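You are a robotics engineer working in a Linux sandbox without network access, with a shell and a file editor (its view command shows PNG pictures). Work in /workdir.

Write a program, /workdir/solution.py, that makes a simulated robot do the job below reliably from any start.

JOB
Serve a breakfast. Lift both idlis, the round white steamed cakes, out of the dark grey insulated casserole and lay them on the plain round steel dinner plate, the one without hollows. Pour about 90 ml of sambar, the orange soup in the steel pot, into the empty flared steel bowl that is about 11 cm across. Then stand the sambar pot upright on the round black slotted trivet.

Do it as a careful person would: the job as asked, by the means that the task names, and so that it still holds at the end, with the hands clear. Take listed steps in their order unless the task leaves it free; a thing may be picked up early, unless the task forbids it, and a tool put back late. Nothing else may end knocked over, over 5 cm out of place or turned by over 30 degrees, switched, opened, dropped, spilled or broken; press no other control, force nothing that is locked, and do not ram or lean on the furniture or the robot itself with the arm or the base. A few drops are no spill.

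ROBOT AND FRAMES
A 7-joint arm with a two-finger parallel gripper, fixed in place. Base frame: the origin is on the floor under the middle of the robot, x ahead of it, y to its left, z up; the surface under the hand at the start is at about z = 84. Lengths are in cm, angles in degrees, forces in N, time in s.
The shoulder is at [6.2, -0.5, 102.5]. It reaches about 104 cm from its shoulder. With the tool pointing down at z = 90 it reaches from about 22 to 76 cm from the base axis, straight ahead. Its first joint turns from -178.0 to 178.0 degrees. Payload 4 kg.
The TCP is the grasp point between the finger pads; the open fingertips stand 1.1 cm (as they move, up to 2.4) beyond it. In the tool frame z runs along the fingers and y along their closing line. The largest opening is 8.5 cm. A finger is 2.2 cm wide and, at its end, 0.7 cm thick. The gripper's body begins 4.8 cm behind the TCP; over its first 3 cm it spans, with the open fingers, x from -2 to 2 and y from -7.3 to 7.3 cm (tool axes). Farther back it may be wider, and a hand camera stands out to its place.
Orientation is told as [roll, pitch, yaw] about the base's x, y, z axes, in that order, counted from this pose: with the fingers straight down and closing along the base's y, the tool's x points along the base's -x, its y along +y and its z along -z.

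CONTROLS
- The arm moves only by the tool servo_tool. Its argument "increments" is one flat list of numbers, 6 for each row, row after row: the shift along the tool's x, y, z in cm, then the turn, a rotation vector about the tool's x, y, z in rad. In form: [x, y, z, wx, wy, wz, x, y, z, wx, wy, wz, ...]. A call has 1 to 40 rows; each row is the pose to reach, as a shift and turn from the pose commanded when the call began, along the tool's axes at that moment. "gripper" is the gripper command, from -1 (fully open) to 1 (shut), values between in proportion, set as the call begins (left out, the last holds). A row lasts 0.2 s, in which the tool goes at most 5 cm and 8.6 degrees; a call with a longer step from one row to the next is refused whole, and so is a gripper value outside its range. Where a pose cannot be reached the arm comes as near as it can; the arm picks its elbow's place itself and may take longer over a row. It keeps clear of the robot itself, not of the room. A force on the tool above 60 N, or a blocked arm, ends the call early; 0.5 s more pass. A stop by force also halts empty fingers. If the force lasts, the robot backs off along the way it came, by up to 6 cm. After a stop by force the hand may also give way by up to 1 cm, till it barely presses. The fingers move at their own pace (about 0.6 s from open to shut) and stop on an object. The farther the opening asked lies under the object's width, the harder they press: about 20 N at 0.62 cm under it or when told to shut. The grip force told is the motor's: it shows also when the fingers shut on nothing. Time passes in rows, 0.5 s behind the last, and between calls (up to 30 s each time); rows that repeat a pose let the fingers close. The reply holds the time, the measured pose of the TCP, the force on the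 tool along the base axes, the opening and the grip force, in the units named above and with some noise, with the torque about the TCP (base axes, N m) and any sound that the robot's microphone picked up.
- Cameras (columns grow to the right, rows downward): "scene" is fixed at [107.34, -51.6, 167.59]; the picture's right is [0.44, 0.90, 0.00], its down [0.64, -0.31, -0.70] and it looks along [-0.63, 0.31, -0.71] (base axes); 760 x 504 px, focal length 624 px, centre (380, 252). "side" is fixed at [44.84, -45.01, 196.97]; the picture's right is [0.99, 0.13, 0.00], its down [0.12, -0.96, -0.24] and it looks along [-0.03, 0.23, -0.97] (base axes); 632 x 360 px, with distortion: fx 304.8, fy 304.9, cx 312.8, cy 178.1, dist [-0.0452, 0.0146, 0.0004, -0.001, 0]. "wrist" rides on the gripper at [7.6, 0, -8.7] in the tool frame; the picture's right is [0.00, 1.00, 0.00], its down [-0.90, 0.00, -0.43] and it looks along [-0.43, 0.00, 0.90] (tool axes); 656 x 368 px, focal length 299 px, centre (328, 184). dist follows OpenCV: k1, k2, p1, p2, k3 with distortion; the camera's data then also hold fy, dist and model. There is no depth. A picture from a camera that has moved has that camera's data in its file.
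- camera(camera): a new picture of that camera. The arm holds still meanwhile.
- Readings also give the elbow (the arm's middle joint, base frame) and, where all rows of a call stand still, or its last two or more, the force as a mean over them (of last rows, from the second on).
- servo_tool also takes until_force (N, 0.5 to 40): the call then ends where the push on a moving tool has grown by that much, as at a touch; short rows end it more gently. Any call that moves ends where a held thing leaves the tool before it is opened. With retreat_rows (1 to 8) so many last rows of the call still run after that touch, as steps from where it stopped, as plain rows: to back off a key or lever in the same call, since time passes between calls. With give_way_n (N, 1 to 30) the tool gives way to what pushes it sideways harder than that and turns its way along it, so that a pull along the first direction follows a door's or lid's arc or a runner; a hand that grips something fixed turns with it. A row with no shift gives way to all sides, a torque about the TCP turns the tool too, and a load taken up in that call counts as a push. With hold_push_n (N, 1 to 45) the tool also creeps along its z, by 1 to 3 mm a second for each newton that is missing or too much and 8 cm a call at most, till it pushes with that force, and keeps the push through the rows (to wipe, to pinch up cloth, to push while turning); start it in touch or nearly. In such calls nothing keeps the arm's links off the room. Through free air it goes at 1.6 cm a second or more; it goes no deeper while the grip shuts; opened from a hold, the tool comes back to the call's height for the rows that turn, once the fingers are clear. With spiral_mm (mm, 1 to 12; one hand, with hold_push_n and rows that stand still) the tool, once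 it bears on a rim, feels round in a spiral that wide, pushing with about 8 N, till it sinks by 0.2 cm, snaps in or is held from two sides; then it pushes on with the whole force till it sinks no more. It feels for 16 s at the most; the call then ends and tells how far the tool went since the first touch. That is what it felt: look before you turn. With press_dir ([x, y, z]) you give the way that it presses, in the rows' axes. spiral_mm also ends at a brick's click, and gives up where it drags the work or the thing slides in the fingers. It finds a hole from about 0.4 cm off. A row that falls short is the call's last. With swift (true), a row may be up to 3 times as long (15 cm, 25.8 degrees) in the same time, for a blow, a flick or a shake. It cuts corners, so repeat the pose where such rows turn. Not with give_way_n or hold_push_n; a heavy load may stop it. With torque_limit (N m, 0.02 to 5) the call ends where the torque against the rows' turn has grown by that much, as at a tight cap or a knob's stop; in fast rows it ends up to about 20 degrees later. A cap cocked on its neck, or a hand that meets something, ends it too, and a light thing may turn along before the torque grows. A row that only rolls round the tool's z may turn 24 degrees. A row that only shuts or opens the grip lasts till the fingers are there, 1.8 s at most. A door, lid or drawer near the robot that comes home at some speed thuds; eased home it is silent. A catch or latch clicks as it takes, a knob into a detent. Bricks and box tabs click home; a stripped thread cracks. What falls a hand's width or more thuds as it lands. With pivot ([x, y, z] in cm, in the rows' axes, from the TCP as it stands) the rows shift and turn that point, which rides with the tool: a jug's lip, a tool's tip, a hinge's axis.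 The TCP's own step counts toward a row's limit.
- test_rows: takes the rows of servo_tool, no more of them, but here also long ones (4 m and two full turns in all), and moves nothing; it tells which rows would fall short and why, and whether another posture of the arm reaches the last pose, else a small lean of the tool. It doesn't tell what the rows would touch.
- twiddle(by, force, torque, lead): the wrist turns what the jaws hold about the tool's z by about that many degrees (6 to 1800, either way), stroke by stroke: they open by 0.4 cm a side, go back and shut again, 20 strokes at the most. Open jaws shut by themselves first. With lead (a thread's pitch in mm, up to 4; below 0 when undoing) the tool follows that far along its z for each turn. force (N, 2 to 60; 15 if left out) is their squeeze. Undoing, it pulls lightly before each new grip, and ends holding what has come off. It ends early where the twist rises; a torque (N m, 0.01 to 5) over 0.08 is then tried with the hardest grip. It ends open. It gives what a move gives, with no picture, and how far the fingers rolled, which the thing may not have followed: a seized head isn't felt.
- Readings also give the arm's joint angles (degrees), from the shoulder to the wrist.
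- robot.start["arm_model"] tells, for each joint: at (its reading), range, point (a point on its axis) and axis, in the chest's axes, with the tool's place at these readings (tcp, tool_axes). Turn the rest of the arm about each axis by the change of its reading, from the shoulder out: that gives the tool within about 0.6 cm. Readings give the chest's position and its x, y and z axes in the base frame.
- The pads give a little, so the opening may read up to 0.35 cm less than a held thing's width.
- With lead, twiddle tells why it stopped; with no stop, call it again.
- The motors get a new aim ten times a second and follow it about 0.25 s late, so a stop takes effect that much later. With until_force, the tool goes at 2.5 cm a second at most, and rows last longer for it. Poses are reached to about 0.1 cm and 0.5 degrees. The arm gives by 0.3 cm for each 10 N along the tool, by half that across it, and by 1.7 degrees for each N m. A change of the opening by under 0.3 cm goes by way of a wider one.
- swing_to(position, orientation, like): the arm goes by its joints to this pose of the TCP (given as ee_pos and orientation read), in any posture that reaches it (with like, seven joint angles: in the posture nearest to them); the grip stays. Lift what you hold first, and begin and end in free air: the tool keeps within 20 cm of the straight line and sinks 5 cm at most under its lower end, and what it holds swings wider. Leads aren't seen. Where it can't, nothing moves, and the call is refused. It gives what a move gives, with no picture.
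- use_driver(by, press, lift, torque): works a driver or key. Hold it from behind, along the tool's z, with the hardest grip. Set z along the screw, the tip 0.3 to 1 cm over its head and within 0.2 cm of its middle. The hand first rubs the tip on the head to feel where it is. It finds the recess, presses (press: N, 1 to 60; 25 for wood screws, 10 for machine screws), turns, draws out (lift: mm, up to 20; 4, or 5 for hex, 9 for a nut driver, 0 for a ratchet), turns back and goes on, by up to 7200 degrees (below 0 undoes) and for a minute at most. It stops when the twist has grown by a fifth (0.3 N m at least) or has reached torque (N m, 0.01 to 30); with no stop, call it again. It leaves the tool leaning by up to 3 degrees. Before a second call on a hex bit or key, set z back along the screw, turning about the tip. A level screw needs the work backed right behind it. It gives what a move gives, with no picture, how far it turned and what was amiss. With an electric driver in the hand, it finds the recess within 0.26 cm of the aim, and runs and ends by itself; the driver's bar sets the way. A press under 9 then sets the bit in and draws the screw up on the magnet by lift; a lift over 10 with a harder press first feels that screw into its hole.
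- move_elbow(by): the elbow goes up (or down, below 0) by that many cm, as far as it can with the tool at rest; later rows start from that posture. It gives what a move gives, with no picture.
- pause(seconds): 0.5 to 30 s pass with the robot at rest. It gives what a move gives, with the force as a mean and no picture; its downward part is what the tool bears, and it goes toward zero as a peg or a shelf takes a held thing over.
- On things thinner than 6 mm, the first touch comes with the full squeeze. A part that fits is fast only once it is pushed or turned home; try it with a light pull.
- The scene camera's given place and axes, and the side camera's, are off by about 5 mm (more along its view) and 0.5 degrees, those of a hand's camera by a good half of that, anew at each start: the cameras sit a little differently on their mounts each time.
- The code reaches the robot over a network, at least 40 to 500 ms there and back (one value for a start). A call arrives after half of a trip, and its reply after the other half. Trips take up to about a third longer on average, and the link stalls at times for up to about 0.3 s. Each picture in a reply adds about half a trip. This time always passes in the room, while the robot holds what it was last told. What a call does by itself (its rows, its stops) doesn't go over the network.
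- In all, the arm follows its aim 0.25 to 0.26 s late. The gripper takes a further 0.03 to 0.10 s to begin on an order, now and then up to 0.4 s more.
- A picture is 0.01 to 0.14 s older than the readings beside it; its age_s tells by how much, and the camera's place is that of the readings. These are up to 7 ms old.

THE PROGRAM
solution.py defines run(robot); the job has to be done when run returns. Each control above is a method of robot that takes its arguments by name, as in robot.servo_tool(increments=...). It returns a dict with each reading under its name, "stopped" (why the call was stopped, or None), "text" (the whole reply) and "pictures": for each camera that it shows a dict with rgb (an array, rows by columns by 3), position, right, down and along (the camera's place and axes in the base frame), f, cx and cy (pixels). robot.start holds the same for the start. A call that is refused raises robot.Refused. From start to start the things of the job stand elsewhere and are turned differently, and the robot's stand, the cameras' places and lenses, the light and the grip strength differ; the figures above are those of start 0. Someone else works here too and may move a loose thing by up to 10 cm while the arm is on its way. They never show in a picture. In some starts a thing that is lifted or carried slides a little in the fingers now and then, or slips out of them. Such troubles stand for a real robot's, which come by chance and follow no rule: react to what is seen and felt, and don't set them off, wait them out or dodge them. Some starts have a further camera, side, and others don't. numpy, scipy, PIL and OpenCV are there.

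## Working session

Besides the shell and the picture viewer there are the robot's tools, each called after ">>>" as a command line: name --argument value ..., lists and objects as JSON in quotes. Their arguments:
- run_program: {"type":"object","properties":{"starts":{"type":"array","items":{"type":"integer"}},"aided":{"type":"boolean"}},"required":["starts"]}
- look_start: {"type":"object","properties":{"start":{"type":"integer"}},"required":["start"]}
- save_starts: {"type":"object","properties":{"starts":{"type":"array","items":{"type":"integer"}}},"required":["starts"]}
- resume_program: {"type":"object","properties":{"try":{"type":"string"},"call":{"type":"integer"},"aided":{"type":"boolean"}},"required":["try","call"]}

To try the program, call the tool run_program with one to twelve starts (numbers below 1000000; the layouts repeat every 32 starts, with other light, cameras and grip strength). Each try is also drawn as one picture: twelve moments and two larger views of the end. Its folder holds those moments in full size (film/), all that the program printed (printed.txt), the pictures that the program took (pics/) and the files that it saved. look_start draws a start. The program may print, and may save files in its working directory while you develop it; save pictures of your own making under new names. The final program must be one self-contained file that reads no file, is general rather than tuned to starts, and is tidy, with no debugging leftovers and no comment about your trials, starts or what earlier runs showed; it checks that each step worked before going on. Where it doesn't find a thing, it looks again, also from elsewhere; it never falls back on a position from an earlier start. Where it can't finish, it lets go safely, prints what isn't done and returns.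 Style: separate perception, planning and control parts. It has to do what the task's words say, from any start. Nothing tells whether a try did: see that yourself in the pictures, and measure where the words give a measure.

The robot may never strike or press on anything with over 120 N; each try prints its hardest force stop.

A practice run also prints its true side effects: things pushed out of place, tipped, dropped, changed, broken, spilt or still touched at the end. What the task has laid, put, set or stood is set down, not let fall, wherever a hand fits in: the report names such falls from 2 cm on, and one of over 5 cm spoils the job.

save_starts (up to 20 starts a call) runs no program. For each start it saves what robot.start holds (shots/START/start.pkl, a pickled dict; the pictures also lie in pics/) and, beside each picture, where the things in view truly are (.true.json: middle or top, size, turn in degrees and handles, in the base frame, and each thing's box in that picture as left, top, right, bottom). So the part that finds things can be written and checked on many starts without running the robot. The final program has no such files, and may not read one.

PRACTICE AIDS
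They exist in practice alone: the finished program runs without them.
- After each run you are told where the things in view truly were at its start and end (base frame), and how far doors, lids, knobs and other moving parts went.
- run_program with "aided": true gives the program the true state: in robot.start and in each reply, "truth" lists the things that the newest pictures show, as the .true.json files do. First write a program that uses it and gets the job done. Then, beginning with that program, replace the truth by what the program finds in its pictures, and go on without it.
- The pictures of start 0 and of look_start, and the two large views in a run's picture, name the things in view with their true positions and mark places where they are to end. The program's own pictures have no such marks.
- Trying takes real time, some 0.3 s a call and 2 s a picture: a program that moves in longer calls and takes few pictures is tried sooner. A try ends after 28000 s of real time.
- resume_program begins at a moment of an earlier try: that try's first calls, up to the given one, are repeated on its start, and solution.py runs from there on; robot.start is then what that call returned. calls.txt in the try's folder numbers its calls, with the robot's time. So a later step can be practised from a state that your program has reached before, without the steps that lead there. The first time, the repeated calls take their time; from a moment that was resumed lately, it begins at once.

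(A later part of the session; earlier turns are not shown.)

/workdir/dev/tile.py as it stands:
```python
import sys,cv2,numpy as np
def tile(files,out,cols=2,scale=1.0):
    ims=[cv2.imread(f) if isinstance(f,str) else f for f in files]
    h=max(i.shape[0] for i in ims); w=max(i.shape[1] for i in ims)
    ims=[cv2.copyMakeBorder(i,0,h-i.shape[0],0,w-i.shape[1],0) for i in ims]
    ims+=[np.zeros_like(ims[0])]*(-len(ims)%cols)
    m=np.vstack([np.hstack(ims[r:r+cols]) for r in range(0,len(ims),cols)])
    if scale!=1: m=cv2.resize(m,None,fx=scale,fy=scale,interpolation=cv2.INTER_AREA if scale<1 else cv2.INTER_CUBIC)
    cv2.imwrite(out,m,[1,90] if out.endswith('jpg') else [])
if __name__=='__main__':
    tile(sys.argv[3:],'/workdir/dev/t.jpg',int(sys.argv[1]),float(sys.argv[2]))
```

```bash
cd /workdir; cat src/3_control.py
```

```text
# ----------------------------------------------------------------------------------------------
# Control
# ----------------------------------------------------------------------------------------------

FREE_SPEED = 13.0
CARRY_SPEED = 6.0
TOUCH_FORCE = 6.0


class Arm:
    """Moves, grips and senses; pose, width and reply always hold the newest readings."""

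    RETRIES = 2         # a call may be broken off

    def __init__(self, robot):
        self.robot = robot
        self.read(robot.start)

    def read(self, reply):
        self.reply, self.width = reply, reply["gripper_width"]
        axes = Rotation.from_euler("xyz", reply["orientation"], degrees=True).as_matrix() @ TOOL_DOWN
        self.pose = Pose(np.array(reply["ee_pos"], float), axes)

    def ask(self, control, **arguments):
        """Makes a call that can be repeated as it is."""
        for _ in range(self.RETRIES):
            with suppress(self.robot.Refused):
                return control(**arguments)
        return control(**arguments)

    def increments(self, poses):
        steps = [self.pose.inverse() @ pose for pose in poses]
        return [float(value) for step in steps for value in (*step.p, *Rotation.from_matrix(step.R).as_rotvec())]

    def follow(self, poses, **options):
        """Runs through the poses; false if it was stopped or fell short."""
        refusals = 0
        while poses:
            part, poses = poses[:37], poses[37:]
            try:
                self.read(self.robot.servo_tool(increments=self.increments(part + part[-1:] * 3), **options))
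            except self.robot.Refused:
                refusals += 1
                if refusals > self.RETRIES:
                    raise
                self.weigh(0.5)
                poses = part[int(np.argmin([self.pose.distance_to(pose) for pose in part])):] + poses
                continue
            if self.reply["stopped"] or np.linalg.norm(self.pose.p - part[-1].p) > 1.5:
                return False
        return True

    def move(self, *goals, speed=FREE_SPEED, **options):
        starts = (self.pose,) + goals[:-1]
        return self.follow([row for start, goal in zip(starts, goals) for row in path(start, goal, speed)], **options)

    def feel(self, goal, speed=2.0):
        """Moves gently; false if it touched something on the way."""
        return self.move(goal, speed=speed, until_force=TOUCH_FORCE)

    def rise(self, height=TRAVEL_HEIGHT, speed=FREE_SPEED):
        return self.pose.p[2] > COUNTER_Z + height - 0.5 or self.move(raised(self.pose, height), speed=speed)

    def travel(self, goal):
        """Takes the empty hand over the vessels to a pose; by the joints, if rows don't get it there."""
        if not (self.rise() and self.move(goal)):
            self.swing(goal)

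    def swing(self, goal):
        """Goes to a pose in the posture with the elbow up, which leaves the most room in all joints."""
        self.rise(2 * TRAVEL_HEIGHT)
        if self.pose.p[2] < COUNTER_Z + TRAVEL_HEIGHT - 1.0:
            raise Unfinished("the hand can't get clear of the vessels")
        high = raised(goal, max(goal.p[2] - COUNTER_Z, 1.5 * TRAVEL_HEIGHT))
        orientation = Rotation.from_matrix(high.R @ TOOL_DOWN).as_euler("xyz", degrees=True)
        self.read(self.ask(self.robot.swing_to, position=high.p.tolist(), orientation=orientation.tolist(),
                           like=[azimuth(high.p), 20.0, 0.0, 80.0, 0.0, 80.0, 0.0]))
        if self.pose.distance_to(goal) > 1.0:
            self.move(goal)

    def reaches(self, poses):
        return not self.ask(self.robot.test_rows, increments=self.increments(poses)).get("would fall short")

    def grip(self, opening):
        self.read(self.ask(self.robot.servo_tool, increments=[0.0] * 18, gripper=1.0 - 2.0 * opening / MAX_OPENING))

    def weigh(self, seconds):
        """The mean load on the hand."""
        parts, loads = int(np.ceil(seconds / 10.0)), []
        for _ in range(parts):
            self.read(self.ask(self.robot.pause, seconds=seconds / parts))
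            loads.append(-self.reply["mean force"][2])
        return float(np.mean(loads))

    def picture(self, camera="wrist"):
        return Picture(self.ask(self.robot.camera, camera=camera)["pictures"][camera])


class Counter:
    """Keeps track of where the things on the counter are."""

    def __init__(self, arm):
        self.arm = arm
        self.overviews = {camera: Picture(data) for camera, data in arm.robot.start["pictures"].items()
                          if camera != "wrist"}
        self.places = survey(self.overviews.values(), {})

    def overlook(self, xy):
        """Looks down on the surroundings of xy from high up, and notes what stands there."""
        self.arm.travel(viewpoint(above(xy, 0.0), 52.0))
        picture = self.arm.picture()
        self.places.update(survey([picture], self.places))
        return picture

    def search(self, kind):
        """Looks for a thing all over the counter, with the hand camera and the fixed ones."""
        self.places.pop(kind, None)
        for angle in (0.0, 45.0, -45.0, 70.0, -70.0):
            self.overlook(SHOULDER[:2] + 48.0 * heading(angle)[:2])
            if kind not in self.places:
                pictures = [self.arm.picture(camera) for camera in self.overviews]
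                self.places.update({**survey(pictures, self.places), **self.places})
            if kind in self.places:
                return
        raise Unfinished(f"the {kind} is nowhere to be seen")

    def place_of(self, kind):
        if kind not in self.places:
            self.search(kind)
        return self.places[kind]

    def spot(self, kind, picture, least=0.4):
        """Notes where a close picture shows the thing, and tells how far off that is; inf if it doesn't show it."""
        guess = self.places[kind]
        bases = np.arange(-1.3, 0.8 + (TRIVET.height if kind == "pot" else 0.0), 0.5)    # the camera may sit off
        hits = [hit for hit in (find_near(kind, picture, guess, 13.0, least, base) for base in bases) if hit]
        if not hits:
            return np.inf
        self.places[kind] = max(hits, key=lambda hit: hit[0])[1]
        return gap(self.places[kind], guess)

    def look_at(self, kind):
        """Finds the thing anew from close above, and returns that picture."""
        shape, misses = SHAPES[kind], 0
        for _ in range(7):
            if misses == 3:
                self.search(kind)
                misses = 0
            distance = max(2.6 * shape.radius, 22.0) + 7.0 * misses
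            self.arm.travel(viewpoint(above(self.place_of(kind), shape.height), distance, (0, 30, -30)[misses]))
            picture = self.arm.picture()
            off = self.spot(kind, picture)
            if off < 3.0:
                return picture
            misses += off == np.inf
        raise Unfinished(f"the {kind} can't be seen from close by")

    def soup_served(self):
        """Finds the bowl anew and reads the soup's level in it from several sides."""
        volumes = [soup_in_bowl(self.look_at("bowl"), self.places["bowl"])]
        if volumes[0] > 0.0:
            for view in OTHER_SIDES[:3]:
                self.arm.travel(viewpoint(above(self.places["bowl"], BOWL.height), 22.0, *view))
                volumes.append(soup_in_bowl(self.arm.picture(), self.places["bowl"]))
            print("levels", volumes)  # DEV
        return float(np.median(volumes[-3:]))

    def has_moved(self, kind):
        """Whether the fixed cameras show that the thing has left its place; false also if it is hidden from them."""
        place, moved = self.places[kind], False
        for camera, earlier in list(self.overviews.items()):
            picture, before = self.arm.picture(camera), find_near(kind, earlier, place, 3.0, 0.35)
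            if find_near(kind, picture, before[1] if before else place, 1.8, 0.35):
                self.places[kind] = place
                return False
            hit = find_near(kind, picture, place, 13.0, 0.45)
            if hit:
                self.overviews[camera], self.places[kind], moved = picture, hit[1], True
        return moved


class IdliServer:
    """Takes the idlis from the casserole to the plate."""

    OPENING = 5.0       # squeezes an idli enough to hold it, and leaves it whole
    ON_PLATE = PLATE.hollow - IDLI_RADIUS + 0.3

    def __init__(self, arm, counter):
        self.arm, self.counter, self.places = arm, counter, counter.places
        self.laid = []      # the places of the idlis on the plate, from its centre
        self.gripping = False

    def idlis_in(self, kind, expected):
        """The idlis in a vessel; its steel may glare, so it looks from other sides while it sees too few."""
        shape, picture, idlis = SHAPES[kind], self.counter.look_at(kind), []
        least = 0.62 if kind == "plate" else 0.72
        for view in (*OTHER_SIDES, None):
            found = find_idlis(picture, self.places[kind], shape.hollow - 2.5, shape.floor, least)
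            idlis += [xy for xy in found if all(gap(xy, other) > 1.5 * IDLI_RADIUS for other in idlis)]
            if len(idlis) >= expected or view is None:
                return idlis[:IDLI_COUNT]
            self.arm.travel(viewpoint(above(self.places[kind], shape.floor), 30.0, *view))
            picture = self.arm.picture()

    def stray_idlis(self):
        """The idlis that lie about on the way from the casserole to the plate."""
        casserole, plate = self.places["casserole"], self.places["plate"]
        for share, spin in ((0.6, 0.0), (0.9, 30.0), (0.4, -30.0)):
            centre = casserole + (plate - casserole) * share
            self.arm.travel(viewpoint(above(centre, 0.0), 36.0, spin))
            found = [xy for xy in find_idlis(self.arm.picture(), centre, 20.0, 0.0, least=0.78)
                     if gap(xy, plate) > self.ON_PLATE and all(gap(xy, place) > SHAPES[kind].radius
                     for kind, place in self.places.items() if kind not in ("plate", "trivet"))]
            if found:
                return found
        return []

    def holds(self):
        """Whether a lifted idli is still in the hand: the fingers press on it, or its weight shows."""
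        return self.arm.reply["finger_force"] > 0.9 or self.arm.weigh(8.0) > IDLI_WEIGHT / 2

    def pick(self, xy, others):
        """Grips the idli at xy and lifts it; false if it wasn't there or didn't come along."""
        floor, pose = floor_at(xy, self.places), idli_hand_pose(xy, self.places, others)
        if pose is None:
            return False
        self.arm.travel(raised(pose, TRAVEL_HEIGHT))
        self.arm.grip(MAX_OPENING)
        for height in (floor + 6.5, pose.p[2] - COUNTER_Z):
            seen = find_idlis(self.arm.picture(), xy, 1.8, floor, least=0.65)
            if not (seen and self.arm.feel(raised(Pose(above(seen[0], 0.0), pose.R), height))):
                return False
        self.arm.grip(self.OPENING)
        self.gripping = True
        return self.arm.rise(speed=CARRY_SPEED) and self.holds()

    def lay(self):
        """Lays the idli in the hand on the plate, unless it is lost on the way."""
        for _ in range(4):
            plate = self.places["plate"]
            taken = [plate + offset for offset in self.laid[-1:]]
            pose = idli_hand_pose(spot_on_plate(plate, taken), self.places, taken)
            if pose is None:
                raise Unfinished("the hand has no room over the plate")
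            if not (self.arm.move(raised(pose, TRAVEL_HEIGHT), speed=1.5 * CARRY_SPEED) and self.holds()):
                return
            off = self.counter.spot("plate", self.arm.picture(), least=0.3)
            if off < 1.2 or (off == np.inf and not self.counter.has_moved("plate")):
                break
        if self.arm.move(raised(pose, PLATE.floor + 6.0), speed=CARRY_SPEED) and self.holds():
            self.arm.feel(pose.shifted(0.15 * UP))
            self.laid.append(pose.p[:2] - self.places["plate"])
            self.let_go()

    def let_go(self):
        self.arm.grip(MAX_OPENING - 0.5)
        self.gripping = False

    def put_down(self):
        """Opens the fingers; an idli that is still in them is first laid on whatever is under it."""
        if self.gripping:
            if self.holds():
                self.arm.feel(raised(self.arm.pose, floor_at(self.arm.pose.p, self.places) + IDLI_GRIP_HEIGHT))
            self.let_go()

    def serve(self):
        self.counter.look_at("plate")
        for _ in range(4 * IDLI_COUNT):
            missing = max(IDLI_COUNT - len(self.laid), 1)
            waiting = self.idlis_in("casserole", missing) or self.stray_idlis()
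            if not waiting:
                break
            waiting.sort(key=lambda xy: gap(xy, SHOULDER))
            if self.pick(waiting[0], waiting[1:]):
                self.lay()
            self.put_down()
            self.arm.rise(speed=CARRY_SPEED)
            seen = self.idlis_in("plate", len(self.laid))
            if len(seen) == IDLI_COUNT:
                return
            if len(seen) >= len(self.laid):
                self.laid = [xy - self.places["plate"] for xy in seen]
        if waiting or len(self.laid) < IDLI_COUNT:
            raise Unfinished("an idli is missing from the plate")


class PotHandler:
    """Carries and tips the pot by its wall, and watches how it sits in the fingers."""

    OPENING = 4.25
    LONGEST_SLIDE = 1.4     # after a longer one it takes a new hold
    MOST_SLIP = np.array([4.0, 1.0, 10.0, 12.0, 12.0])
    THINNEST_HOLD = 0.4     # the flat pads stand farther apart than this on the curved wall
    BORNE = 3.0             # with less load than this, something else bears the pot
    DRY_TILT = 42.0         # nothing runs out yet
    STEEPEST_TILT = 72.0

    def __init__(self, arm, counter):
        self.arm, self.counter, self.places = arm, counter, counter.places
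        self.holding = False
        self.home = None            # where it was last picked up
        self.slip = np.zeros(5)     # how it sits in the fingers, as slipped_by counts it
        self.first_slip = None      # the same as the fingers shut
        self.first_seen = None      # what the hand camera showed of that
        self.served = 0.0           # None while the weighing of a pour is unfinished

    @property
    def grip(self):
        shifts, turns = slipped_by(self.slip[None])
        return pot_grip() @ Pose(shifts[0], turns[0])

    @property
    def pose(self):
        return self.arm.pose @ self.grip

    def hand_for(self, pot):
        return pot @ self.grip.inverse()

    def move(self, *pots, speed=CARRY_SPEED):
        """Takes the pot through these poses; false if it was stopped."""
        arrived = self.arm.move(*map(self.hand_for, pots), speed=speed)
        doubtful = not arrived or self.arm.width < self.THINNEST_HOLD
        if doubtful and self.arm.weigh(1.0) < self.BORNE and self.arm.width < self.THINNEST_HOLD:
            self.let_go()
            raise Disturbed("the pot slipped out")
        return arrived

    def seen_slip(self):
        _, change = fit_held_pot(self.arm.picture(), self.arm.pose @ pot_grip(), self.first_seen, self.slip[0])
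        return np.clip(self.first_slip + change, -self.MOST_SLIP, self.MOST_SLIP)

    def check_hold(self):
        """Notes how the pot sits in the fingers now; false if it has slid too far to go on."""
        self.slip = self.seen_slip()
        return self.slip[0] < self.LONGEST_SLIDE and np.abs(self.slip[2:4]).max() < 8.0

    def advance(self, *pots):
        arrived = self.move(*pots)
        if not (self.check_hold() and arrived):
            raise Disturbed("the pot slid in the fingers or met something")

    def pick_up(self, liked_facing):
        """Grips the pot's wall from above and lifts it a little."""
        xy = self.places["pot"]
        base = floor_at(xy, {"trivet": self.places["trivet"]})
        facing = standing_facing(xy, base, self.places, liked_facing)
        if facing is None:
            raise Unfinished("the pot is out of reach")
        hand = standing_pot(xy, facing, base) @ pot_grip().inverse()
        self.arm.travel(drawn_back(hand))
        self.arm.grip(self.OPENING)
        if not find_near("pot", self.arm.picture(), xy, 1.8, 0.3, base):
            raise Disturbed("the pot has moved")
        if not self.arm.feel(hand):
            self.let_go()
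            raise Disturbed("the fingers met the pot's rim")
        self.arm.grip(0.0)
        self.holding, self.home = True, xy
        score, seen = fit_held_pot(self.arm.picture(), self.arm.pose @ pot_grip(), np.zeros(5), 0.0)
        if not (self.THINNEST_HOLD < self.arm.width < 2.0 and score > 100.0 and abs(seen[0]) < 1.6):
            self.let_go()
            raise Disturbed("the fingers missed the pot's wall")
        # The pot still stands level, so only the twist is real; the rest is the camera's own error.
        self.slip = seen * [0.0, 0.0, 0.0, 0.0, 0.8]
        self.first_slip, self.first_seen = self.slip, seen
        self.advance(self.pose.shifted(POT_CLEARANCE * UP))

    def carry(self, xy, facing, goal=None):
        """Carries the pot level and low to xy, and watches that the thing it goes to stays in its place."""
        last = False
        while not last:
            pots, last = carrying_leg(self.pose, xy, facing, self.places)
            if goal and self.counter.has_moved(goal):
                raise Disturbed(f"the {goal} has moved")
            self.advance(*pots)

    def let_go(self):
        self.holding, self.places["pot"] = False, self.pose.p[:2]
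        self.arm.grip(self.OPENING)
        self.arm.move(stretched(drawn_back(self.arm.pose)), speed=CARRY_SPEED)
        self.arm.grip(MAX_OPENING)

    def lower(self, xy, facing, base):
        """Stands the pot on what lies at this height under it, and lets go once that bears it."""
        self.move(standing_pot(xy, facing, base + 1.2))
        self.arm.move(self.hand_for(standing_pot(xy, facing, base - 1.5)), speed=0.8, until_force=TOUCH_FORCE)
        for _ in range(12):
            if self.arm.weigh(0.5) < self.BORNE:
                break
            self.arm.move(self.arm.pose.shifted(-0.2 * UP))
        self.let_go()

    def put_down(self):
        """Stands the pot on the nearest free part of the counter, if it is in the hand."""
        if not self.holding:
            return
        places, facing = self.places, bearing(self.pose.R[:, 0])
        with suppress(Disturbed):
            self.move(hovering(standing_pot(self.pose.p, facing, 0.0), places))
            spot, last = free_spot(self.pose.p[:2], self.home, places), False
            while not last:
                pots, last = carrying_leg(self.pose, spot, facing, places)
                last = not self.move(*pots) or last
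                self.slip = self.seen_slip()
            self.lower(self.pose.p[:2], facing, floor_at(self.pose.p, {"trivet": places["trivet"]}))

    def tipping_poses(self, facing, tilt):
        """The pot's poses at the bowl, on the way from its present tilt to this one."""
        count = int(np.ceil(abs(tilt - self.pose.tilt) / 14.0))
        return [pouring_pose(self.places, facing, step) for step in np.linspace(self.pose.tilt, tilt, count + 1)[1:]]

    def meter(self, facing):
        """Tips the pot on in ever smaller steps, till it has lost the weight of the missing soup."""
        wanted, gauge = SERVING_ML - self.served, PourGauge()
        full, steepest, self.served = self.arm.weigh(50.0), self.pose.tilt, None
        while gauge.poured < wanted - 5.0:
            tilt = steepest + np.clip(0.65 * (wanted - gauge.poured) / ML_PER_DEGREE, 0.2, 1.2)
            if tilt > self.STEEPEST_TILT:
                raise Unfinished("no more sambar runs out of the pot")
            if not self.move(pouring_pose(self.places, facing, tilt), speed=1.0):
                raise Disturbed("the pot met something")
            slide = self.seen_slip()[0]
            if abs(slide - self.slip[0]) > 0.5:
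                self.slip = np.array([slide, *self.slip[1:]])
            if slide > self.LONGEST_SLIDE + 0.5:
                raise Disturbed("the pot slid in the fingers")
            self.arm.weigh(3.0)
            gauge.tipped(max(self.pose.tilt - steepest, 0.0))
            steepest = max(self.pose.tilt, steepest)
            gauge.weighed(full - self.arm.weigh(4.0), 4.0)
            if gauge.poured > 8.0:
                gauge.weighed(full - self.arm.weigh(15.0), 15.0)
            print(f"tilt {tilt:.2f} true {self.pose.tilt:.2f} weighed {(full + self.arm.reply['mean force'][2]) / SAMBAR_N_PER_ML:.0f} poured {gauge.poured:.0f}")  # DEV
        self.served = SERVING_ML - wanted + gauge.poured

    def pour(self, facings):
        places = self.places
        for facing in facings:
            if self.arm.reaches([self.hand_for(pouring_pose(places, facing, tilt)) for tilt in (0, 20, 40, 58)]):
                break
        else:
            raise Unfinished("the arm can't pour where the bowl stands")
        self.carry(pouring_pose(places, facing, 0.0).p[:2], facing, "bowl")
        if self.counter.has_moved("bowl"):
            raise Disturbed("the bowl has moved")
        try:
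            for pot in self.tipping_poses(facing, self.DRY_TILT):
                self.advance(pot)
            self.meter(facing)
        finally:
            if self.holding:
                self.move(*self.tipping_poses(facing, 0.0))
        if not self.check_hold():
            raise Disturbed("the pot slid in the fingers")

    def stand_on_trivet(self):
        places = self.places
        facing = standing_facing(places["trivet"], TRIVET.height, places, azimuth(places["trivet"]) + 90.0)
        if facing is None:
            raise Unfinished("the trivet is out of reach")
        self.carry(places["trivet"], facing, "trivet")
        self.lower(places["trivet"], facing, TRIVET.height)
```

```bash
cd /workdir; cat dev/hook.py dev/faults.py; cat dev/pics.py
```

```text
# ---- development logging (never part of the final file)
import pickle as _pickle, sys as _sys, traceback as _tb
_LOG = []
_plain_run = run
def _truth(rep):
    t = rep.get("truth") or []
    return t if isinstance(t, list) else t["things"]
class _Spy:
    def __init__(s, robot):
        s.r = robot; s.start = robot.start; s.Refused = robot.Refused; s.last = robot.start; s.n = 0; s.known = {}
    def __getattr__(s, name):
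        def call(**k):
            s.n += 1
            f = _sys._getframe(1); chain = []
            while f and f.f_code.co_name != "run":
                chain.append(f.f_code.co_name); f = f.f_back
            where = "<".join(c for c in chain if c not in ("follow", "<listcomp>"))
            try: rep = getattr(s.r, name)(**k)
            except s.Refused as e:
                print(f"#{s.n} {name} {where} REFUSED {e}"); raise
            if name == "camera":
                _LOG.append((where, k["camera"], rep, s.last)); print(f"#{s.n} pic{len(_LOG)-1} {k['camera']} {where}")
            elif name == "test_rows": print(f"#{s.n} test_rows {rep['text'][:200]!r}")
            else:
                s.last = rep
                print(f"#{s.n} t{rep['time_s']} {where} {rep['ee_pos']} {rep['orientation']} F{rep.get('mean force', rep['ft_force'])[2]} w{rep['gripper_width']} g{rep['finger_force']} q{[round(q) for q in rep['joint angles']]}", "STOP " + rep["stopped"][:90] if rep["stopped"] else "")
            for t in _truth(rep):
                if t["name"] in ("idli", "sambar pot"): continue
                key = t["name"] + ("c" if "centre" in t else "t"); p = t.get("centre", t.get("top"))
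                if key in s.known and gap(s.known[key], p) > 0.5: print("   TRUTH MOVED", key, s.known[key], p)
                s.known[key] = p
            s.truth = _truth(rep) or getattr(s, "truth", [])
            return rep
        return call
def _wrap(owner, name, show):
    inner = getattr(owner, name) if not isinstance(owner, dict) else owner[name]
    def outer(*a, **k):
        out = inner(*a, **k); show(out, *a); return out
    owner.__setitem__(name, outer) if isinstance(owner, dict) else setattr(owner, name, outer)
_NAMES = {"pot": "sambar pot", "bowl": "flared coffee bowl", "plate": "steel plate", "trivet": "trivet", "casserole": "insulated casserole"}
def _true(name): return [t for t in getattr(_SPY, "truth", []) if t["name"] == name]
def _show_near(out, kind, pic, guess, within, *a):
    t = _true(_NAMES[kind])
    if _sys._getframe(2).f_code.co_name == "<genexpr>": return
    print("    near", kind, within, a[1:], out and (round(out[0], 2), out[1].round(2).tolist(), "err", (out[1] - t[0].get("centre", t[0].get("top"))[:2]).round(2).tolist() if t else None))
def _show_idlis(out, *a):
    T = [np.array(t["centre"]) for t in _true("idli")]
    print("    idlis", [xy.round(2).tolist() for xy in out], "true", [t.tolist() for t in T])
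def _show_hold(out, pot):
    t = _true("sambar pot")
    print("    hold", out, pot.slip.round(2), "tilt", round(pot.pose.tilt, 1), *(["true tilt", t[0]["tilt"], "err", (pot.pose.place([0, 0, 5.45]) - t[0]["centre"]).round(1)] if t else []))
def run(robot):
    global _SPY
    _SPY = _Spy(robot)
    _wrap(globals(), "find_near", _show_near); _wrap(globals(), "find_idlis", _show_idlis); _wrap(PotHandler, "check_hold", _show_hold)
    _wrap(Counter, "spot", lambda out, c, kind, *a: print("    spot", kind, round(out, 2), c.places[kind].round(1), [t.get("centre", t.get("top")) for t in _true(_NAMES[kind])][:1]))
    _wrap(globals(), "survey", lambda out, *a: print("    survey", {k: v.round(1).tolist() for k, v in out.items()}))
    _wrap(globals(), "fit_held_pot", lambda out, *a: print("    fit", round(out[0]), out[1].round(2)))
    import io, contextlib
    buf = io.StringIO()
    with contextlib.redirect_stdout(buf):
        try: _plain_run(_SPY)
        except Exception: print("CRASH", _tb.format_exc())
    text = buf.getvalue(); open("trace.txt", "w").write(text)
    import gzip
    _pickle.dump(_LOG, gzip.open("log.pkl.gz", "wb", 1))
    print("\n".join(l[:160] for l in text.splitlines() if not l.startswith(("#", "    ", "tilt", "levels")) or "REFUSED" in l)[-900:])

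# ---- fault injection for practice (never part of the final file)
_POTS = {0: [49.9, 4.3], 1: [37.2, 6.9], 2: [37.6, 11.1], 3: [44.5, 4.2], 4: [47.3, 7.9], 5: [27.6, 5.6], 6: [35.5, 8.2], 7: [43.3, 8.2], 8: [44.3, 5.4], 9: [29.1, 15.5], 10: [37.2, 9.9], 11: [31.5, 2.1], 12: [51.2, 5.3], 13: [45.7, 6.1], 14: [45.4, 2.6], 15: [42.3, 0.2], 16: [37.1, 10.9], 17: [47.8, 5.1], 18: [32.7, 11.2], 19: [39.2, 21.2], 20: [32.0, 4.1], 21: [39.5, 3.9], 22: [37.5, 2.4], 23: [46.2, 11.3], 24: [35.4, 12.4], 25: [40.1, 1.4], 26: [45.4, 19.3], 27: [35.8, 3.1], 28: [39.9, 8.0], 29: [33.8, 10.7], 30: [40.8, 5.5], 31: [41.2, 4.3]}
_PLANS = {1: {"drop idli mid", "shift plate", "shift pot", "shift bowl", "shift trivet"},
          2: {"no side", "drop pot", "refuse", "drop idli early"},
          3: {"forget", "drop idli late", "slide pot"},
          4: {"no side", "shift bowl late", "drop pot late", "shift casserole"}}
_hooked_run = run
def run(robot):
    p = [t for t in _truth(robot.start) if t["name"] == "sambar pot"][0]["centre"]
    todo = set(_PLANS.get(min(_POTS, key=lambda k: gap(_POTS[k], p)), ()))
    def fire(name):
        if name in todo: todo.discard(name); print("FAULT", name); return True
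    def chain():
        f = _sys._getframe(1); out = []
        while f: out.append(f.f_code.co_name); f = f.f_back
        return out
    if fire("no side"): robot.start["pictures"].pop("side", None)
    init, follow, moved, travel = Counter.__init__, Arm.follow, Counter.has_moved, Arm.travel
    S = {"n": 0}
    def new_init(c, arm):
        init(c, arm); S["c"] = c
        if fire("forget"):
            for k in ("plate", "bowl", "trivet"): c.places.pop(k, None)
    def release(arm, to, back):
        arm.read(arm.robot.servo_tool(increments=[0.0] * 6, gripper=1 - 2 * to / 8.5)); arm.grip(back)
    def new_follow(arm, poses, **k):
        ch = chain(); far = gap(poses[0].p, poses[-1].p)
        for name, cond, share, act in (
                ("drop idli mid", "lay" in ch and far > 15, 0.53, lambda: release(arm, 8.5, 5.0)),
                ("drop idli late", "lay" in ch and far > 15, 0.72, lambda: release(arm, 8.5, 5.0)),
                ("drop idli early", "pick" in ch and "rise" in ch and arm.width < 6, 0.5, lambda: release(arm, 8.5, 5.0)),
                ("drop pot", "carry" in ch and far > 5, 0.5, lambda: release(arm, 3.0, 0.0)),
                ("slide pot", "pour" in ch and "carry" not in ch and "meter" not in ch and arm.pose.tilt < 14 and far < 8, 0.4, lambda: release(arm, 2.2, 0.0)),
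                ("drop pot late", "stand_on_trivet" in ch and "carry" in ch and gap(poses[-1].p, S["c"].places["trivet"]) < 14, 0.3, lambda: release(arm, 3.0, 0.0))):
            if cond and fire(name):
                n = int(len(poses) * share); follow(arm, poses[:n], **k); act(); return follow(arm, poses[n:], **k)
        if "lay" in ch and far > 15 and fire("shift plate"):
            S["c"].places["plate"] = S["c"].places["plate"] + [5.0, 5.0]
        if "carry" in ch and fire("refuse"):
            real = robot.servo_tool
            def broken(**a):
                robot.servo_tool = real; real(increments=a["increments"][:30]); raise robot.Refused("injected")
            robot.servo_tool = broken
        return follow(arm, poses, **k)
    def new_moved(c, kind):
        S["n"] += kind == "bowl"
        if kind == "bowl" and fire("shift bowl"): c.places[kind] = c.places[kind] + [4.0, -5.0]
        if kind == "bowl" and "carry" not in chain() and fire("shift bowl late"): c.places[kind] = c.places[kind] + [-2.0, 3.0]
        if kind == "trivet" and fire("shift trivet"): c.places[kind] = c.places[kind] + [6.0, 5.0]
        return moved(c, kind)
    pick_up, pick = PotHandler.pick_up, IdliServer.pick
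    def new_pick_up(pot, liked):
        if fire("shift pot"): pot.places["pot"] = pot.places["pot"] + [3.0, -4.0]
        return pick_up(pot, liked)
    def new_pick(s, xy, others):
        if fire("shift casserole"): s.places["casserole"] = s.places["casserole"] + [-4.0, 5.0]; xy = xy + [-4.0, 5.0]; others = [o + [-4.0, 5.0] for o in others]
        return pick(s, xy, others)
    Counter.__init__, Arm.follow, Counter.has_moved, PotHandler.pick_up, IdliServer.pick = new_init, new_follow, new_moved, new_pick_up, new_pick
    _hooked_run(robot)
    print("unfired", todo)
import gzip,pickle,sys,cv2,glob
sys.path.insert(0,'/workdir/dev')
from tile import tile
# usage: pics.py cols scale run:idx,idx run:a-b ...
ims=[]
for a in sys.argv[3:]:
    r,ix=a.split(':'); d=glob.glob(f'/workdir/runs/{r}*')[0] if not glob.glob(f'/workdir/runs/{r}') else f'/workdir/runs/{r}'
    L=pickle.load(gzip.open(d+'/log.pkl.gz','rb')); I=[]
    for p in ix.split(','):
        I+= list(range(int(p.split('-')[0]),min(int(p.split('-')[1])+1,len(L)))) if '-' in p else [int(p)]
    for i in I:
        t,c,rep,m=L[i]; im=rep['pictures'][c]['rgb'][:,:,::-1].copy()
        cv2.putText(im,f"{r} {i} {t[8:50]}",(5,20),0,.6,(0,255,0),2); ims.append(im)
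tile(ims,'/workdir/dev/t.jpg',int(sys.argv[1]),float(sys.argv[2]))
```

View /workdir/runs/022_start3/film.png

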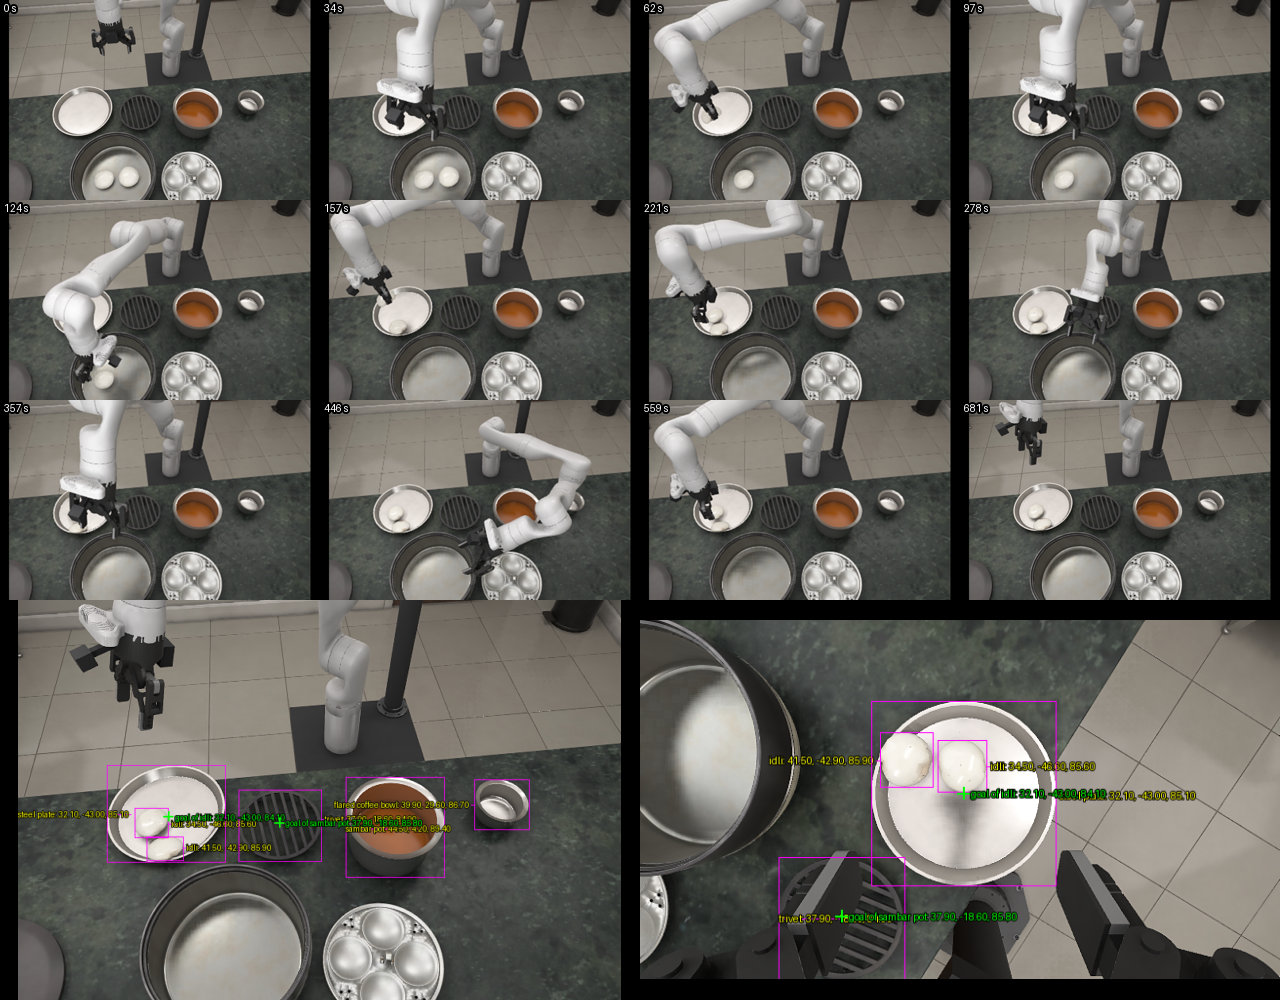

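```bash
cd /workdir; ls runs/022_start3; cut -c1-170 runs/022_start3/trace.txt | sed -n '1,140p'
```

```text
calls.txt
film
film.png
log.pkl.gz
pics
printed.txt
solution.py
trace.txt
    survey {'pot': [44.6, 4.4], 'trivet': [37.9, -18.6], 'casserole': [65.9, -28.6], 'plate': [33.9, -43.1], 'mould': [69.8, -1.9], 'bowl': [40.7, 29.2]}
FAULT forget
#1 t7.3 new_follow<move<rise<swing [28.1, -25.05, 115.98] [0.0, 0.0, 0.0] F0.14 w8.52 g0.1 q[-48, 3, 0, 83, 0, 94, -131] 
#2 t14.8 ask<swing [45.01, -22.48, 116.0] [0.1, 0.1, 149.8] F-0.8 w8.52 g0.0 q[-31, 19, -1, 62, 1, 99, 0] 
#3 t18.4 new_follow<move<travel<overlook<search<place_of<look_at<serve [53.34, 0.02, 125.16] [-0.4, 21.8, -179.7] F-0.03 w8.52 g0.1 q[-11, 9, -13, 63, 2, 86, -1] 
#4 pic0 wrist ask<picture<overlook<search<place_of<look_at<serve
    survey {'pot': [44.2, 4.2], 'trivet': [37.5, -18.8], 'casserole': [65.7, -29.5], 'plate': [34.4, -43.7], 'mould': [69.5, -2.1], 'bowl': [39.5, 29.6]}
#5 t27.6 new_follow<move<travel<look_at<serve [33.22, -42.17, 108.23] [0.0, 22.4, 123.0] F-0.23 w8.52 g0.1 q[-45, 10, 15, 93, -4, 55, 4] 
#6 pic1 wrist ask<picture<look_at<serve
    spot plate 0.81 [ 34.1 -42.9] [[34.3, -43.1, 84.1]]
#7 t34.2 new_follow<move<travel<look_at<idlis_in<serve [64.61, -29.02, 121.28] [0.1, 21.9, 153.6] F0.04 w8.52 g0.0 q[-26, 38, 3, 25, -2, 95, 1] 
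#8 pic2 wrist ask<picture<look_at<idlis_in<serve
    spot casserole 0.36 [ 65.6 -29.2] [[65.7, -29.1, 89.5]]
    idlis [[65.44, -24.57], [65.23, -33.54]] true [[65.9, -24.6, 86.5], [65.7, -33.5, 86.5]]
#9 t39.0 new_follow<move<travel<pick<new_pick<serve [65.32, -24.63, 100.23] [-0.2, 0.1, 117.5] F-0.04 w8.52 g0.0 q[-20, 51, 8, 35, -6, 94, -38] 
#10 t40.4 ask<grip<pick<new_pick<serve [65.32, -24.63, 100.23] [-0.2, 0.1, 117.5] F0.03 w8.52 g0.0 q[-20, 51, 8, 35, -6, 94, -38] 
#11 pic3 wrist ask<picture<pick<new_pick<serve
    idlis [[65.67, -24.42]] true [[65.9, -24.6, 86.5], [65.7, -33.5, 86.5]]
#12 t46.9 new_follow<move<feel<pick<new_pick<serve [65.69, -24.28, 91.54] [0.2, -0.2, 117.5] F-0.04 w8.52 g0.1 q[-19, 53, 8, 47, -6, 81, -37] 
#13 pic4 wrist ask<picture<pick<new_pick<serve
    idlis [[65.58, -24.32]] true [[65.9, -24.6, 86.5], [65.7, -33.5, 86.5]]
#14 t51.1 new_follow<move<feel<pick<new_pick<serve [65.62, -24.33, 87.44] [-0.2, 0.0, 117.5] F0.07 w8.52 g0.0 q[-19, 54, 8, 52, -7, 74, -37] 
#15 t53.1 ask<grip<pick<new_pick<serve [65.63, -24.33, 87.45] [-0.2, 0.0, 117.5] F0.09 w4.81 g1.6 q[-19, 54, 8, 52, -7, 74, -37] 
#16 t56.7 new_follow<move<rise<pick<new_pick<serve [65.64, -24.24, 100.03] [-0.2, 0.0, 117.5] F-0.45 w4.81 g1.5 q[-20, 52, 8, 34, -7, 94, -38] 
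FAULT drop idli late
#17 t61.4 new_follow<move<lay<serve [43.82, -43.53, 100.13] [-0.1, 0.1, 122.2] F-0.41 w4.81 g1.0 q[-45, 39, 8, 59, -5, 82, -6] 
#18 t62.6 release<<lambda><new_follow<move<lay<serve [43.82, -43.52, 100.07] [-0.1, 0.1, 122.2] F0.0 w8.48 g0.1 q[-45, 39, 8, 59, -5, 82, -6] 
#19 t64.3 ask<grip<release<<lambda><new_follow<move<lay<serve [43.82, -43.52, 100.07] [-0.1, 0.1, 122.2] F-0.05 w5.04 g0.0 q[-45, 39, 8, 59, -5, 82, -6] 
#20 t67.2 new_follow<move<lay<serve [36.4, -46.47, 100.03] [0.0, 0.0, 123.2] F-0.2 w5.04 g0.0 q[-53, 36, 8, 65, -5, 80, 4] 
#21 t76.0 ask<weigh<holds<lay<serve [36.4, -46.47, 100.03] [0.0, 0.0, 123.2] F0.07 w5.04 g0.1 q[-53, 36, 8, 65, -5, 80, 4] 
#22 t84.8 ask<weigh<holds<put_down<serve [36.4, -46.47, 100.03] [0.0, 0.0, 123.2] F0.05 w5.04 g0.1 q[-53, 36, 8, 65, -5, 80, 4] 
#23 t86.4 ask<grip<let_go<put_down<serve [36.41, -46.47, 100.03] [0.0, 0.0, 123.2] F0.07 w7.99 g0.1 q[-53, 36, 8, 65, -5, 80, 4] 
#24 t88.8 new_follow<move<travel<look_at<idlis_in<serve [33.13, -41.39, 108.11] [-0.2, 21.8, 123.1] F-0.02 w7.99 g0.1 q[-50, 10, 9, 93, -2, 55, 2] 
#25 pic5 wrist ask<picture<look_at<idlis_in<serve
    spot plate 0.04 [ 34.2 -42.9] [[34.3, -43.1, 84.1]]
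    idlis [] true [[42.5, -44.7, 85.7], [65.7, -33.5, 86.5]]
#26 t96.4 new_follow<move<travel<look_at<idlis_in<serve [64.32, -28.42, 121.48] [0.4, 21.8, 154.1] F0.12 w7.99 g0.1 q[-26, 37, 0, 26, 0, 95, 0] 
#27 pic6 wrist ask<picture<look_at<idlis_in<serve
    spot casserole 0.01 [ 65.6 -29.2] [[65.7, -29.1, 89.5]]
    idlis [[65.27, -33.5]] true [[42.5, -44.7, 85.7], [65.7, -33.5, 86.5]]
#28 t101.9 new_follow<move<travel<idlis_in<serve [55.6, -24.36, 100.56] [0.3, 52.2, 154.1] F-0.29 w7.99 g0.0 q[-26, 14, 1, 125, 2, -11, -2] 
#29 pic7 wrist ask<picture<idlis_in<serve
    idlis [[65.57, -33.7]] true [[42.5, -44.7, 85.7], [65.7, -33.5, 86.5]]
#30 t107.3 new_follow<move<travel<idlis_in<serve [64.84, -17.96, 100.65] [-0.3, 51.8, 94.1] F-0.24 w7.99 g0.0 q[39, 74, 99, 74, -38, 68, -52] 
#31 pic8 wrist ask<picture<idlis_in<serve
    idlis [[65.71, -33.62]] true [[42.5, -44.7, 85.7], [65.7, -33.5, 86.5]]
#32 t112.2 new_follow<move<travel<idlis_in<serve [57.09, -24.98, 101.76] [0.2, 45.8, 153.9] F0.13 w7.99 g0.0 q[-12, 14, 17, 116, -43, 6, 42] 
#33 pic9 wrist ask<picture<idlis_in<serve
    idlis [[65.47, -33.62]] true [[42.5, -44.7, 85.7], [65.7, -33.5, 86.5]]
#34 t117.2 new_follow<move<travel<idlis_in<serve [56.36, -35.35, 100.69] [-0.1, 52.0, -146.4] F-0.32 w7.99 g0.1 q[-73, 47, -30, 71, -33, 66, 100] 
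#35 pic10 wrist ask<picture<idlis_in<serve
    idlis [[65.46, -33.79]] true [[42.5, -44.7, 85.7], [65.7, -33.5, 86.5]]
#36 t122.0 new_follow<move<travel<pick<new_pick<serve [65.23, -33.61, 100.0] [3.2, 0.3, -119.6] F-0.12 w7.99 g0.0 q[-31, 58, -8, 22, 7, 97, 89] 
#37 t123.5 ask<grip<pick<new_pick<serve [65.23, -33.61, 100.0] [3.2, 0.3, -119.6] F0.19 w8.49 g0.0 q[-31, 58, -8, 22, 7, 97, 89] 
#38 pic11 wrist ask<picture<pick<new_pick<serve
    idlis [[65.58, -33.73]] true [[42.5, -44.7, 85.7], [65.7, -33.5, 86.5]]
#39 t129.9 new_follow<move<feel<pick<new_pick<serve [65.51, -33.7, 91.71] [0.0, -0.5, -119.5] F0.32 w8.49 g0.0 q[-31, 62, -8, 28, 7, 90, 88] 
#40 pic12 wrist ask<picture<pick<new_pick<serve
    idlis [[65.68, -33.78]] true [[42.5, -44.7, 85.7], [65.7, -33.5, 86.5]]
#41 t134.1 new_follow<move<feel<pick<new_pick<serve [65.76, -33.77, 87.42] [-0.1, 0.0, -119.0] F0.0 w8.49 g0.0 q[-32, 63, -8, 33, 7, 84, 88] 
#42 t135.9 ask<grip<pick<new_pick<serve [65.76, -33.78, 87.42] [-0.3, 0.5, -119.0] F-0.01 w5.07 g0.9 q[-32, 64, -8, 32, 7, 85, 88] 
#43 t139.6 new_follow<move<rise<pick<new_pick<serve [65.76, -33.69, 99.98] [5.1, 0.3, -119.0] F-0.29 w5.07 g1.1 q[-31, 56, -8, 26, 7, 94, 89] 
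#44 t147.6 new_follow<move<lay<serve [36.5, -46.4, 100.06] [0.2, -0.2, 123.1] F-0.37 w5.07 g0.6 q[-49, 36, 15, 65, -8, 80, 6] 
#45 t156.4 ask<weigh<holds<lay<serve [36.5, -46.4, 100.07] [0.2, -0.2, 123.1] F-0.38 w5.07 g0.7 q[-49, 36, 15, 65, -8, 80, 6] 
#46 pic13 wrist ask<picture<lay<serve
    spot plate 0.28 [ 34.4 -43.1] [[34.3, -43.1, 84.1]]
#47 t162.3 new_follow<move<lay<serve [36.47, -46.35, 90.25] [-0.2, 0.0, 123.1] F-0.62 w5.07 g0.8 q[-49, 40, 14, 76, -10, 65, 7] 
#48 t171.1 ask<weigh<holds<lay<serve [36.47, -46.35, 90.26] [-0.2, 0.0, 123.1] F-0.39 w5.07 g0.4 q[-49, 40, 14, 76, -10, 65, 7] 
#49 t174.5 new_follow<move<feel<lay<serve [36.56, -46.62, 86.56] [-0.1, 0.4, 123.6] F4.21 w5.07 g1.7 q[-50, 43, 13, 78, -10, 60, 8] 
#50 t177.1 ask<grip<let_go<lay<serve [36.56, -46.58, 86.64] [-0.2, 0.4, 123.6] F0.51 w8.03 g0.0 q[-50, 43, 13, 78, -10, 60, 8] 
#51 t180.9 new_follow<move<rise<serve [36.62, -46.52, 99.72] [0.1, 0.1, 123.6] F0.04 w8.03 g0.1 q[-49, 36, 15, 65, -8, 80, 6] 
#52 t183.3 new_follow<move<travel<look_at<idlis_in<serve [33.39, -41.6, 108.15] [0.1, 22.0, 123.3] F0.12 w8.03 g0.2 q[-44, 10, 16, 93, -4, 55, 4] 
#53 pic14 wrist ask<picture<look_at<idlis_in<serve
    spot plate 0.22 [ 34.2 -42.9] [[34.3, -43.1, 84.1]]
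    idlis [[36.42, -46.33]] true [[43.6, -44.2, 85.8], [36.6, -46.7, 85.6]]
#54 t190.3 new_follow<move<travel<look_at<idlis_in<serve [64.35, -28.45, 121.52] [0.2, 22.0, 153.8] F0.06 w8.03 g0.1 q[-24, 37, 6, 27, -4, 95, 1] 
#55 pic15 wrist ask<picture<look_at<idlis_in<serve
    spot casserole 0.06 [ 65.7 -29.1] [[65.7, -29.1, 89.5]]
    idlis [] true [[43.6, -44.2, 85.8], [36.6, -46.7, 85.6]]
#56 t195.6 new_follow<move<travel<idlis_in<serve [55.57, -24.19, 100.7] [-0.5, 51.7, 153.8] F-0.27 w8.03 g0.0 q[-34, 14, -9, 124, -8, -10, 9] 
#57 pic16 wrist ask<picture<idlis_in<serve
    idlis [] true [[43.6, -44.2, 85.8], [36.6, -46.7, 85.6]]
#58 t201.1 new_follow<move<travel<idlis_in<serve [64.88, -18.01, 100.75] [-0.5, 52.2, 93.7] F-0.15 w8.03 g0.0 q[38, 80, 108, 73, -48, 74, -47] 
#59 pic17 wrist ask<picture<idlis_in<serve
    idlis [] true [[43.6, -44.2, 85.8], [36.6, -46.7, 85.6]]
#60 t206.0 new_follow<move<travel<idlis_in<serve [57.13, -24.93, 101.81] [-0.2, 45.9, 153.5] F0.03 w8.03 g0.0 q[-1, 15, 31, 116, -63, 10, 60] 
#61 pic18 wrist ask<picture<idlis_in<serve
    idlis [] true [[43.6, -44.2, 85.8], [36.6, -46.7, 85.6]]
#62 t210.7 new_follow<move<travel<idlis_in<serve [56.45, -35.51, 100.65] [0.0, 51.7, -145.6] F0.34 w8.03 g0.0 q[-53, 44, 10, 71, -60, 81, 114] 
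#63 pic19 wrist ask<picture<idlis_in<serve
    idlis [] true [[43.6, -44.2, 85.8], [36.6, -46.7, 85.6]]
#64 t216.2 new_follow<move<travel<stray_idlis<serve [45.61, -36.28, 108.94] [-0.2, 22.3, 137.2] F-0.07 w8.03 g0.0 q[-4, 20, 55, 86, -24, 61, 19] 
#65 pic20 wrist ask<picture<stray_idlis<serve
    idlis [[36.19, -46.48], [43.43, -44.35]] true [[43.6, -44.2, 85.8], [36.6, -46.7, 85.6]]
#66 t221.2 new_follow<move<travel<pick<new_pick<serve [43.36, -44.3, 100.01] [0.3, 0.1, 80.2] F-0.17 w8.03 g0.1 q[-26, 47, 58, 59, -38, 91, -27] 
#67 t222.7 ask<grip<pick<new_pick<serve [43.36, -44.29, 100.02] [0.2, 0.1, 80.2] F-0.08 w8.51 g0.1 q[-26, 47, 58, 59, -38, 91, -27] 
#68 pic21 wrist ask<picture<pick<new_pick<serve
    idlis [[43.85, -43.94]] true [[43.6, -44.2, 85.8], [36.6, -46.7, 85.6]]
#69 t229.6 new_follow<move<feel<pick<new_pick<serve [43.86, -43.96, 90.57] [-0.2, 0.0, 80.3] F-0.18 w8.51 g0.0 q[-24, 52, 57, 70, -42, 79, -23] 
#70 pic22 wrist ask<picture<pick<new_pick<serve
    idlis [[44.08, -43.73]] true [[43.6, -44.2, 85.8], [36.6, -46.7, 85.6]]
#71 t233.8 new_follow<move<feel<pick<new_pick<serve [44.1, -43.69, 86.35] [0.3, -0.1, 80.3] F0.23 w8.51 g0.1 q[-23, 55, 56, 73, -45, 75, -21] 
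#72 t235.6 ask<grip<pick<new_pick<serve [44.15, -43.71, 86.46] [0.1, 0.0, 79.9] F1.83 w4.95 g3.1 q[-23, 55, 56, 73, -45, 75, -22] 
#73 t237.3 new_follow<move<rise<pick<new_pick<serve [44.13, -43.74, 88.89] [-0.2, 0.2, 79.8] F1.3 w5.04 g0.3 q[-23, 53, 56, 72, -43, 77, -23] STOP stopped in row 5: the h
#74 t246.1 ask<weigh<holds<put_down<serve [44.1, -43.69, 88.77] [-0.1, 0.2, 79.8] F-0.02 w4.96 g0.1 q[-23, 53, 56, 72, -43, 76, -23] 
#75 t247.7 ask<grip<let_go<put_down<serve [44.11, -43.69, 88.77] [-0.1, 0.2, 79.8] F-0.04 w8.07 g0.0 q[-23, 53, 56, 72, -43, 76, -23] 
#76 t251.1 new_follow<move<rise<serve [44.15, -43.75, 100.09] [-0.1, 0.2, 79.8] F0.17 w8.07 g0.0 q[-25, 47, 59, 59, -39, 91, -28] 
#77 t254.4 new_follow<move<travel<look_at<idlis_in<serve [33.3, -41.36, 108.24] [-0.1, 21.6, 123.2] F-0.02 w8.07 g0.0 q[-9, 15, 62, 94, -20, 59, 18] 
#78 pic23 wrist ask<picture<look_at<idlis_in<serve
    spot plate 0.52 [ 33.7 -42.8] [[33.8, -43.0, 84.1]]
    idlis [[35.91, -46.22]] true [[43.1, -44.3, 85.9], [36.1, -46.6, 85.6]]
#79 t261.5 new_follow<move<travel<look_at<idlis_in<serve [64.23, -28.43, 121.38] [-0.1, 22.1, 153.8] F0.12 w8.07 g0.1 q[-14, 38, 45, 29, -34, 97, 10] 
#80 pic24 wrist ask<picture<look_at<idlis_in<serve
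    spot casserole 0.06 [ 65.6 -29.2] [[65.7, -29.1, 89.5]]
    idlis [] true [[43.1, -44.3, 85.9], [36.1, -46.6, 85.6]]
#81 t267.8 new_follow<move<travel<idlis_in<serve [55.42, -24.36, 100.7] [0.4, 51.9, 154.3] F-0.03 w8.07 g0.0 q[15, 18, 52, 126, -124, 19, 121] 
#82 pic25 wrist ask<picture<idlis_in<serve
    idlis [] true [[43.1, -44.3, 85.9], [36.1, -46.6, 85.6]]
#83 t272.4 new_follow<move<travel<idlis_in<serve [64.92, -18.06, 100.69] [-0.3, 52.0, 94.0] F-0.14 w8.07 g0.1 q[26, 48, 41, 73, -154, -63, 85] 
#84 pic26 wrist ask<picture<idlis_in<serve
    idlis [] true [[43.1, -44.3, 85.9], [36.1, -46.6, 85.6]]
#85 t277.4 new_follow<move<travel<idlis_in<serve [57.03, -25.01, 101.72] [-0.1, 45.9, 153.6] F-0.12 w8.07 g0.0 q[-36, 15, -12, 115, -141, -6, 142] 
#86 pic27 wrist ask<picture<idlis_in<serve
    idlis [] true [[43.1, -44.3, 85.9], [36.1, -46.6, 85.6]]
#87 t282.1 new_follow<move<travel<idlis_in<serve [56.9, -31.02, 101.09] [0.4, 49.3, -170.3] F0.8 w8.07 g0.1 q[-87, 85, -118, 98, -95, -68, 175] 
#88 t284.9 new_follow<move<rise<swing<travel<idlis_in<serve [56.9, -31.09, 115.26] [0.2, 49.5, -170.4] F-1.1 w8.07 g0.1 q[-72, 81, -145, 82, -88, -96, 176] 
#89 t295.8 ask<swing<travel<idlis_in<serve [56.29, -35.43, 108.01] [0.0, 52.1, -146.1] F0.3 w8.07 g0.1 q[-79, 47, -46, 63, -20, 71, 86] 
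#90 t297.8 new_follow<move<swing<travel<idlis_in<serve [56.44, -35.49, 100.61] [0.0, 52.1, -146.1] F-0.41 w8.07 g0.0 q[-80, 52, -45, 70, -20, 63, 92] 
#91 pic28 wrist ask<picture<idlis_in<serve
    idlis [] true [[43.1, -44.3, 85.9], [36.1, -46.6, 85.6]]
#92 t303.3 new_follow<move<travel<stray_idlis<serve [45.27, -36.22, 109.05] [0.3, 21.9, 137.5] F0.26 w8.07 g0.1 q[-46, 15, -4, 85, 2, 58, -1] 
#93 pic29 wrist ask<picture<stray_idlis<serve
    idlis [[35.69, -46.4], [42.98, -44.51]] true [[43.1, -44.3, 85.9], [36.1, -46.6, 85.6]]
#94 t308.2 new_follow<move<travel<pick<new_pick<serve [43.0, -44.49, 100.06] [-0.1, 0.0, 79.6] F-0.03 w8.07 g0.0 q[-46, 39, 9, 58, -6, 83, -46] 
#95 t310.0 ask<grip<pick<new_pick<serve [43.0, -44.49, 100.06] [-0.1, 0.0, 79.6] F-0.03 w8.54 g0.0 q[-46, 39, 9, 58, -6, 83, -46] 
#96 pic30 wrist ask<picture<pick<new_pick<serve
    idlis [[43.42, -44.19]] true [[43.1, -44.3, 85.9], [36.1, -46.6, 85.6]]
#97 t317.0 new_follow<move<feel<pick<new_pick<serve [43.41, -44.25, 90.56] [-0.1, 0.0, 79.6] F0.14 w8.54 g0.1 q[-45, 43, 9, 69, -7, 68, -46] 
#98 pic31 wrist ask<picture<pick<new_pick<serve
    idlis [[43.64, -43.87]] true [[43.1, -44.3, 85.9], [36.1, -46.6, 85.6]]
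```

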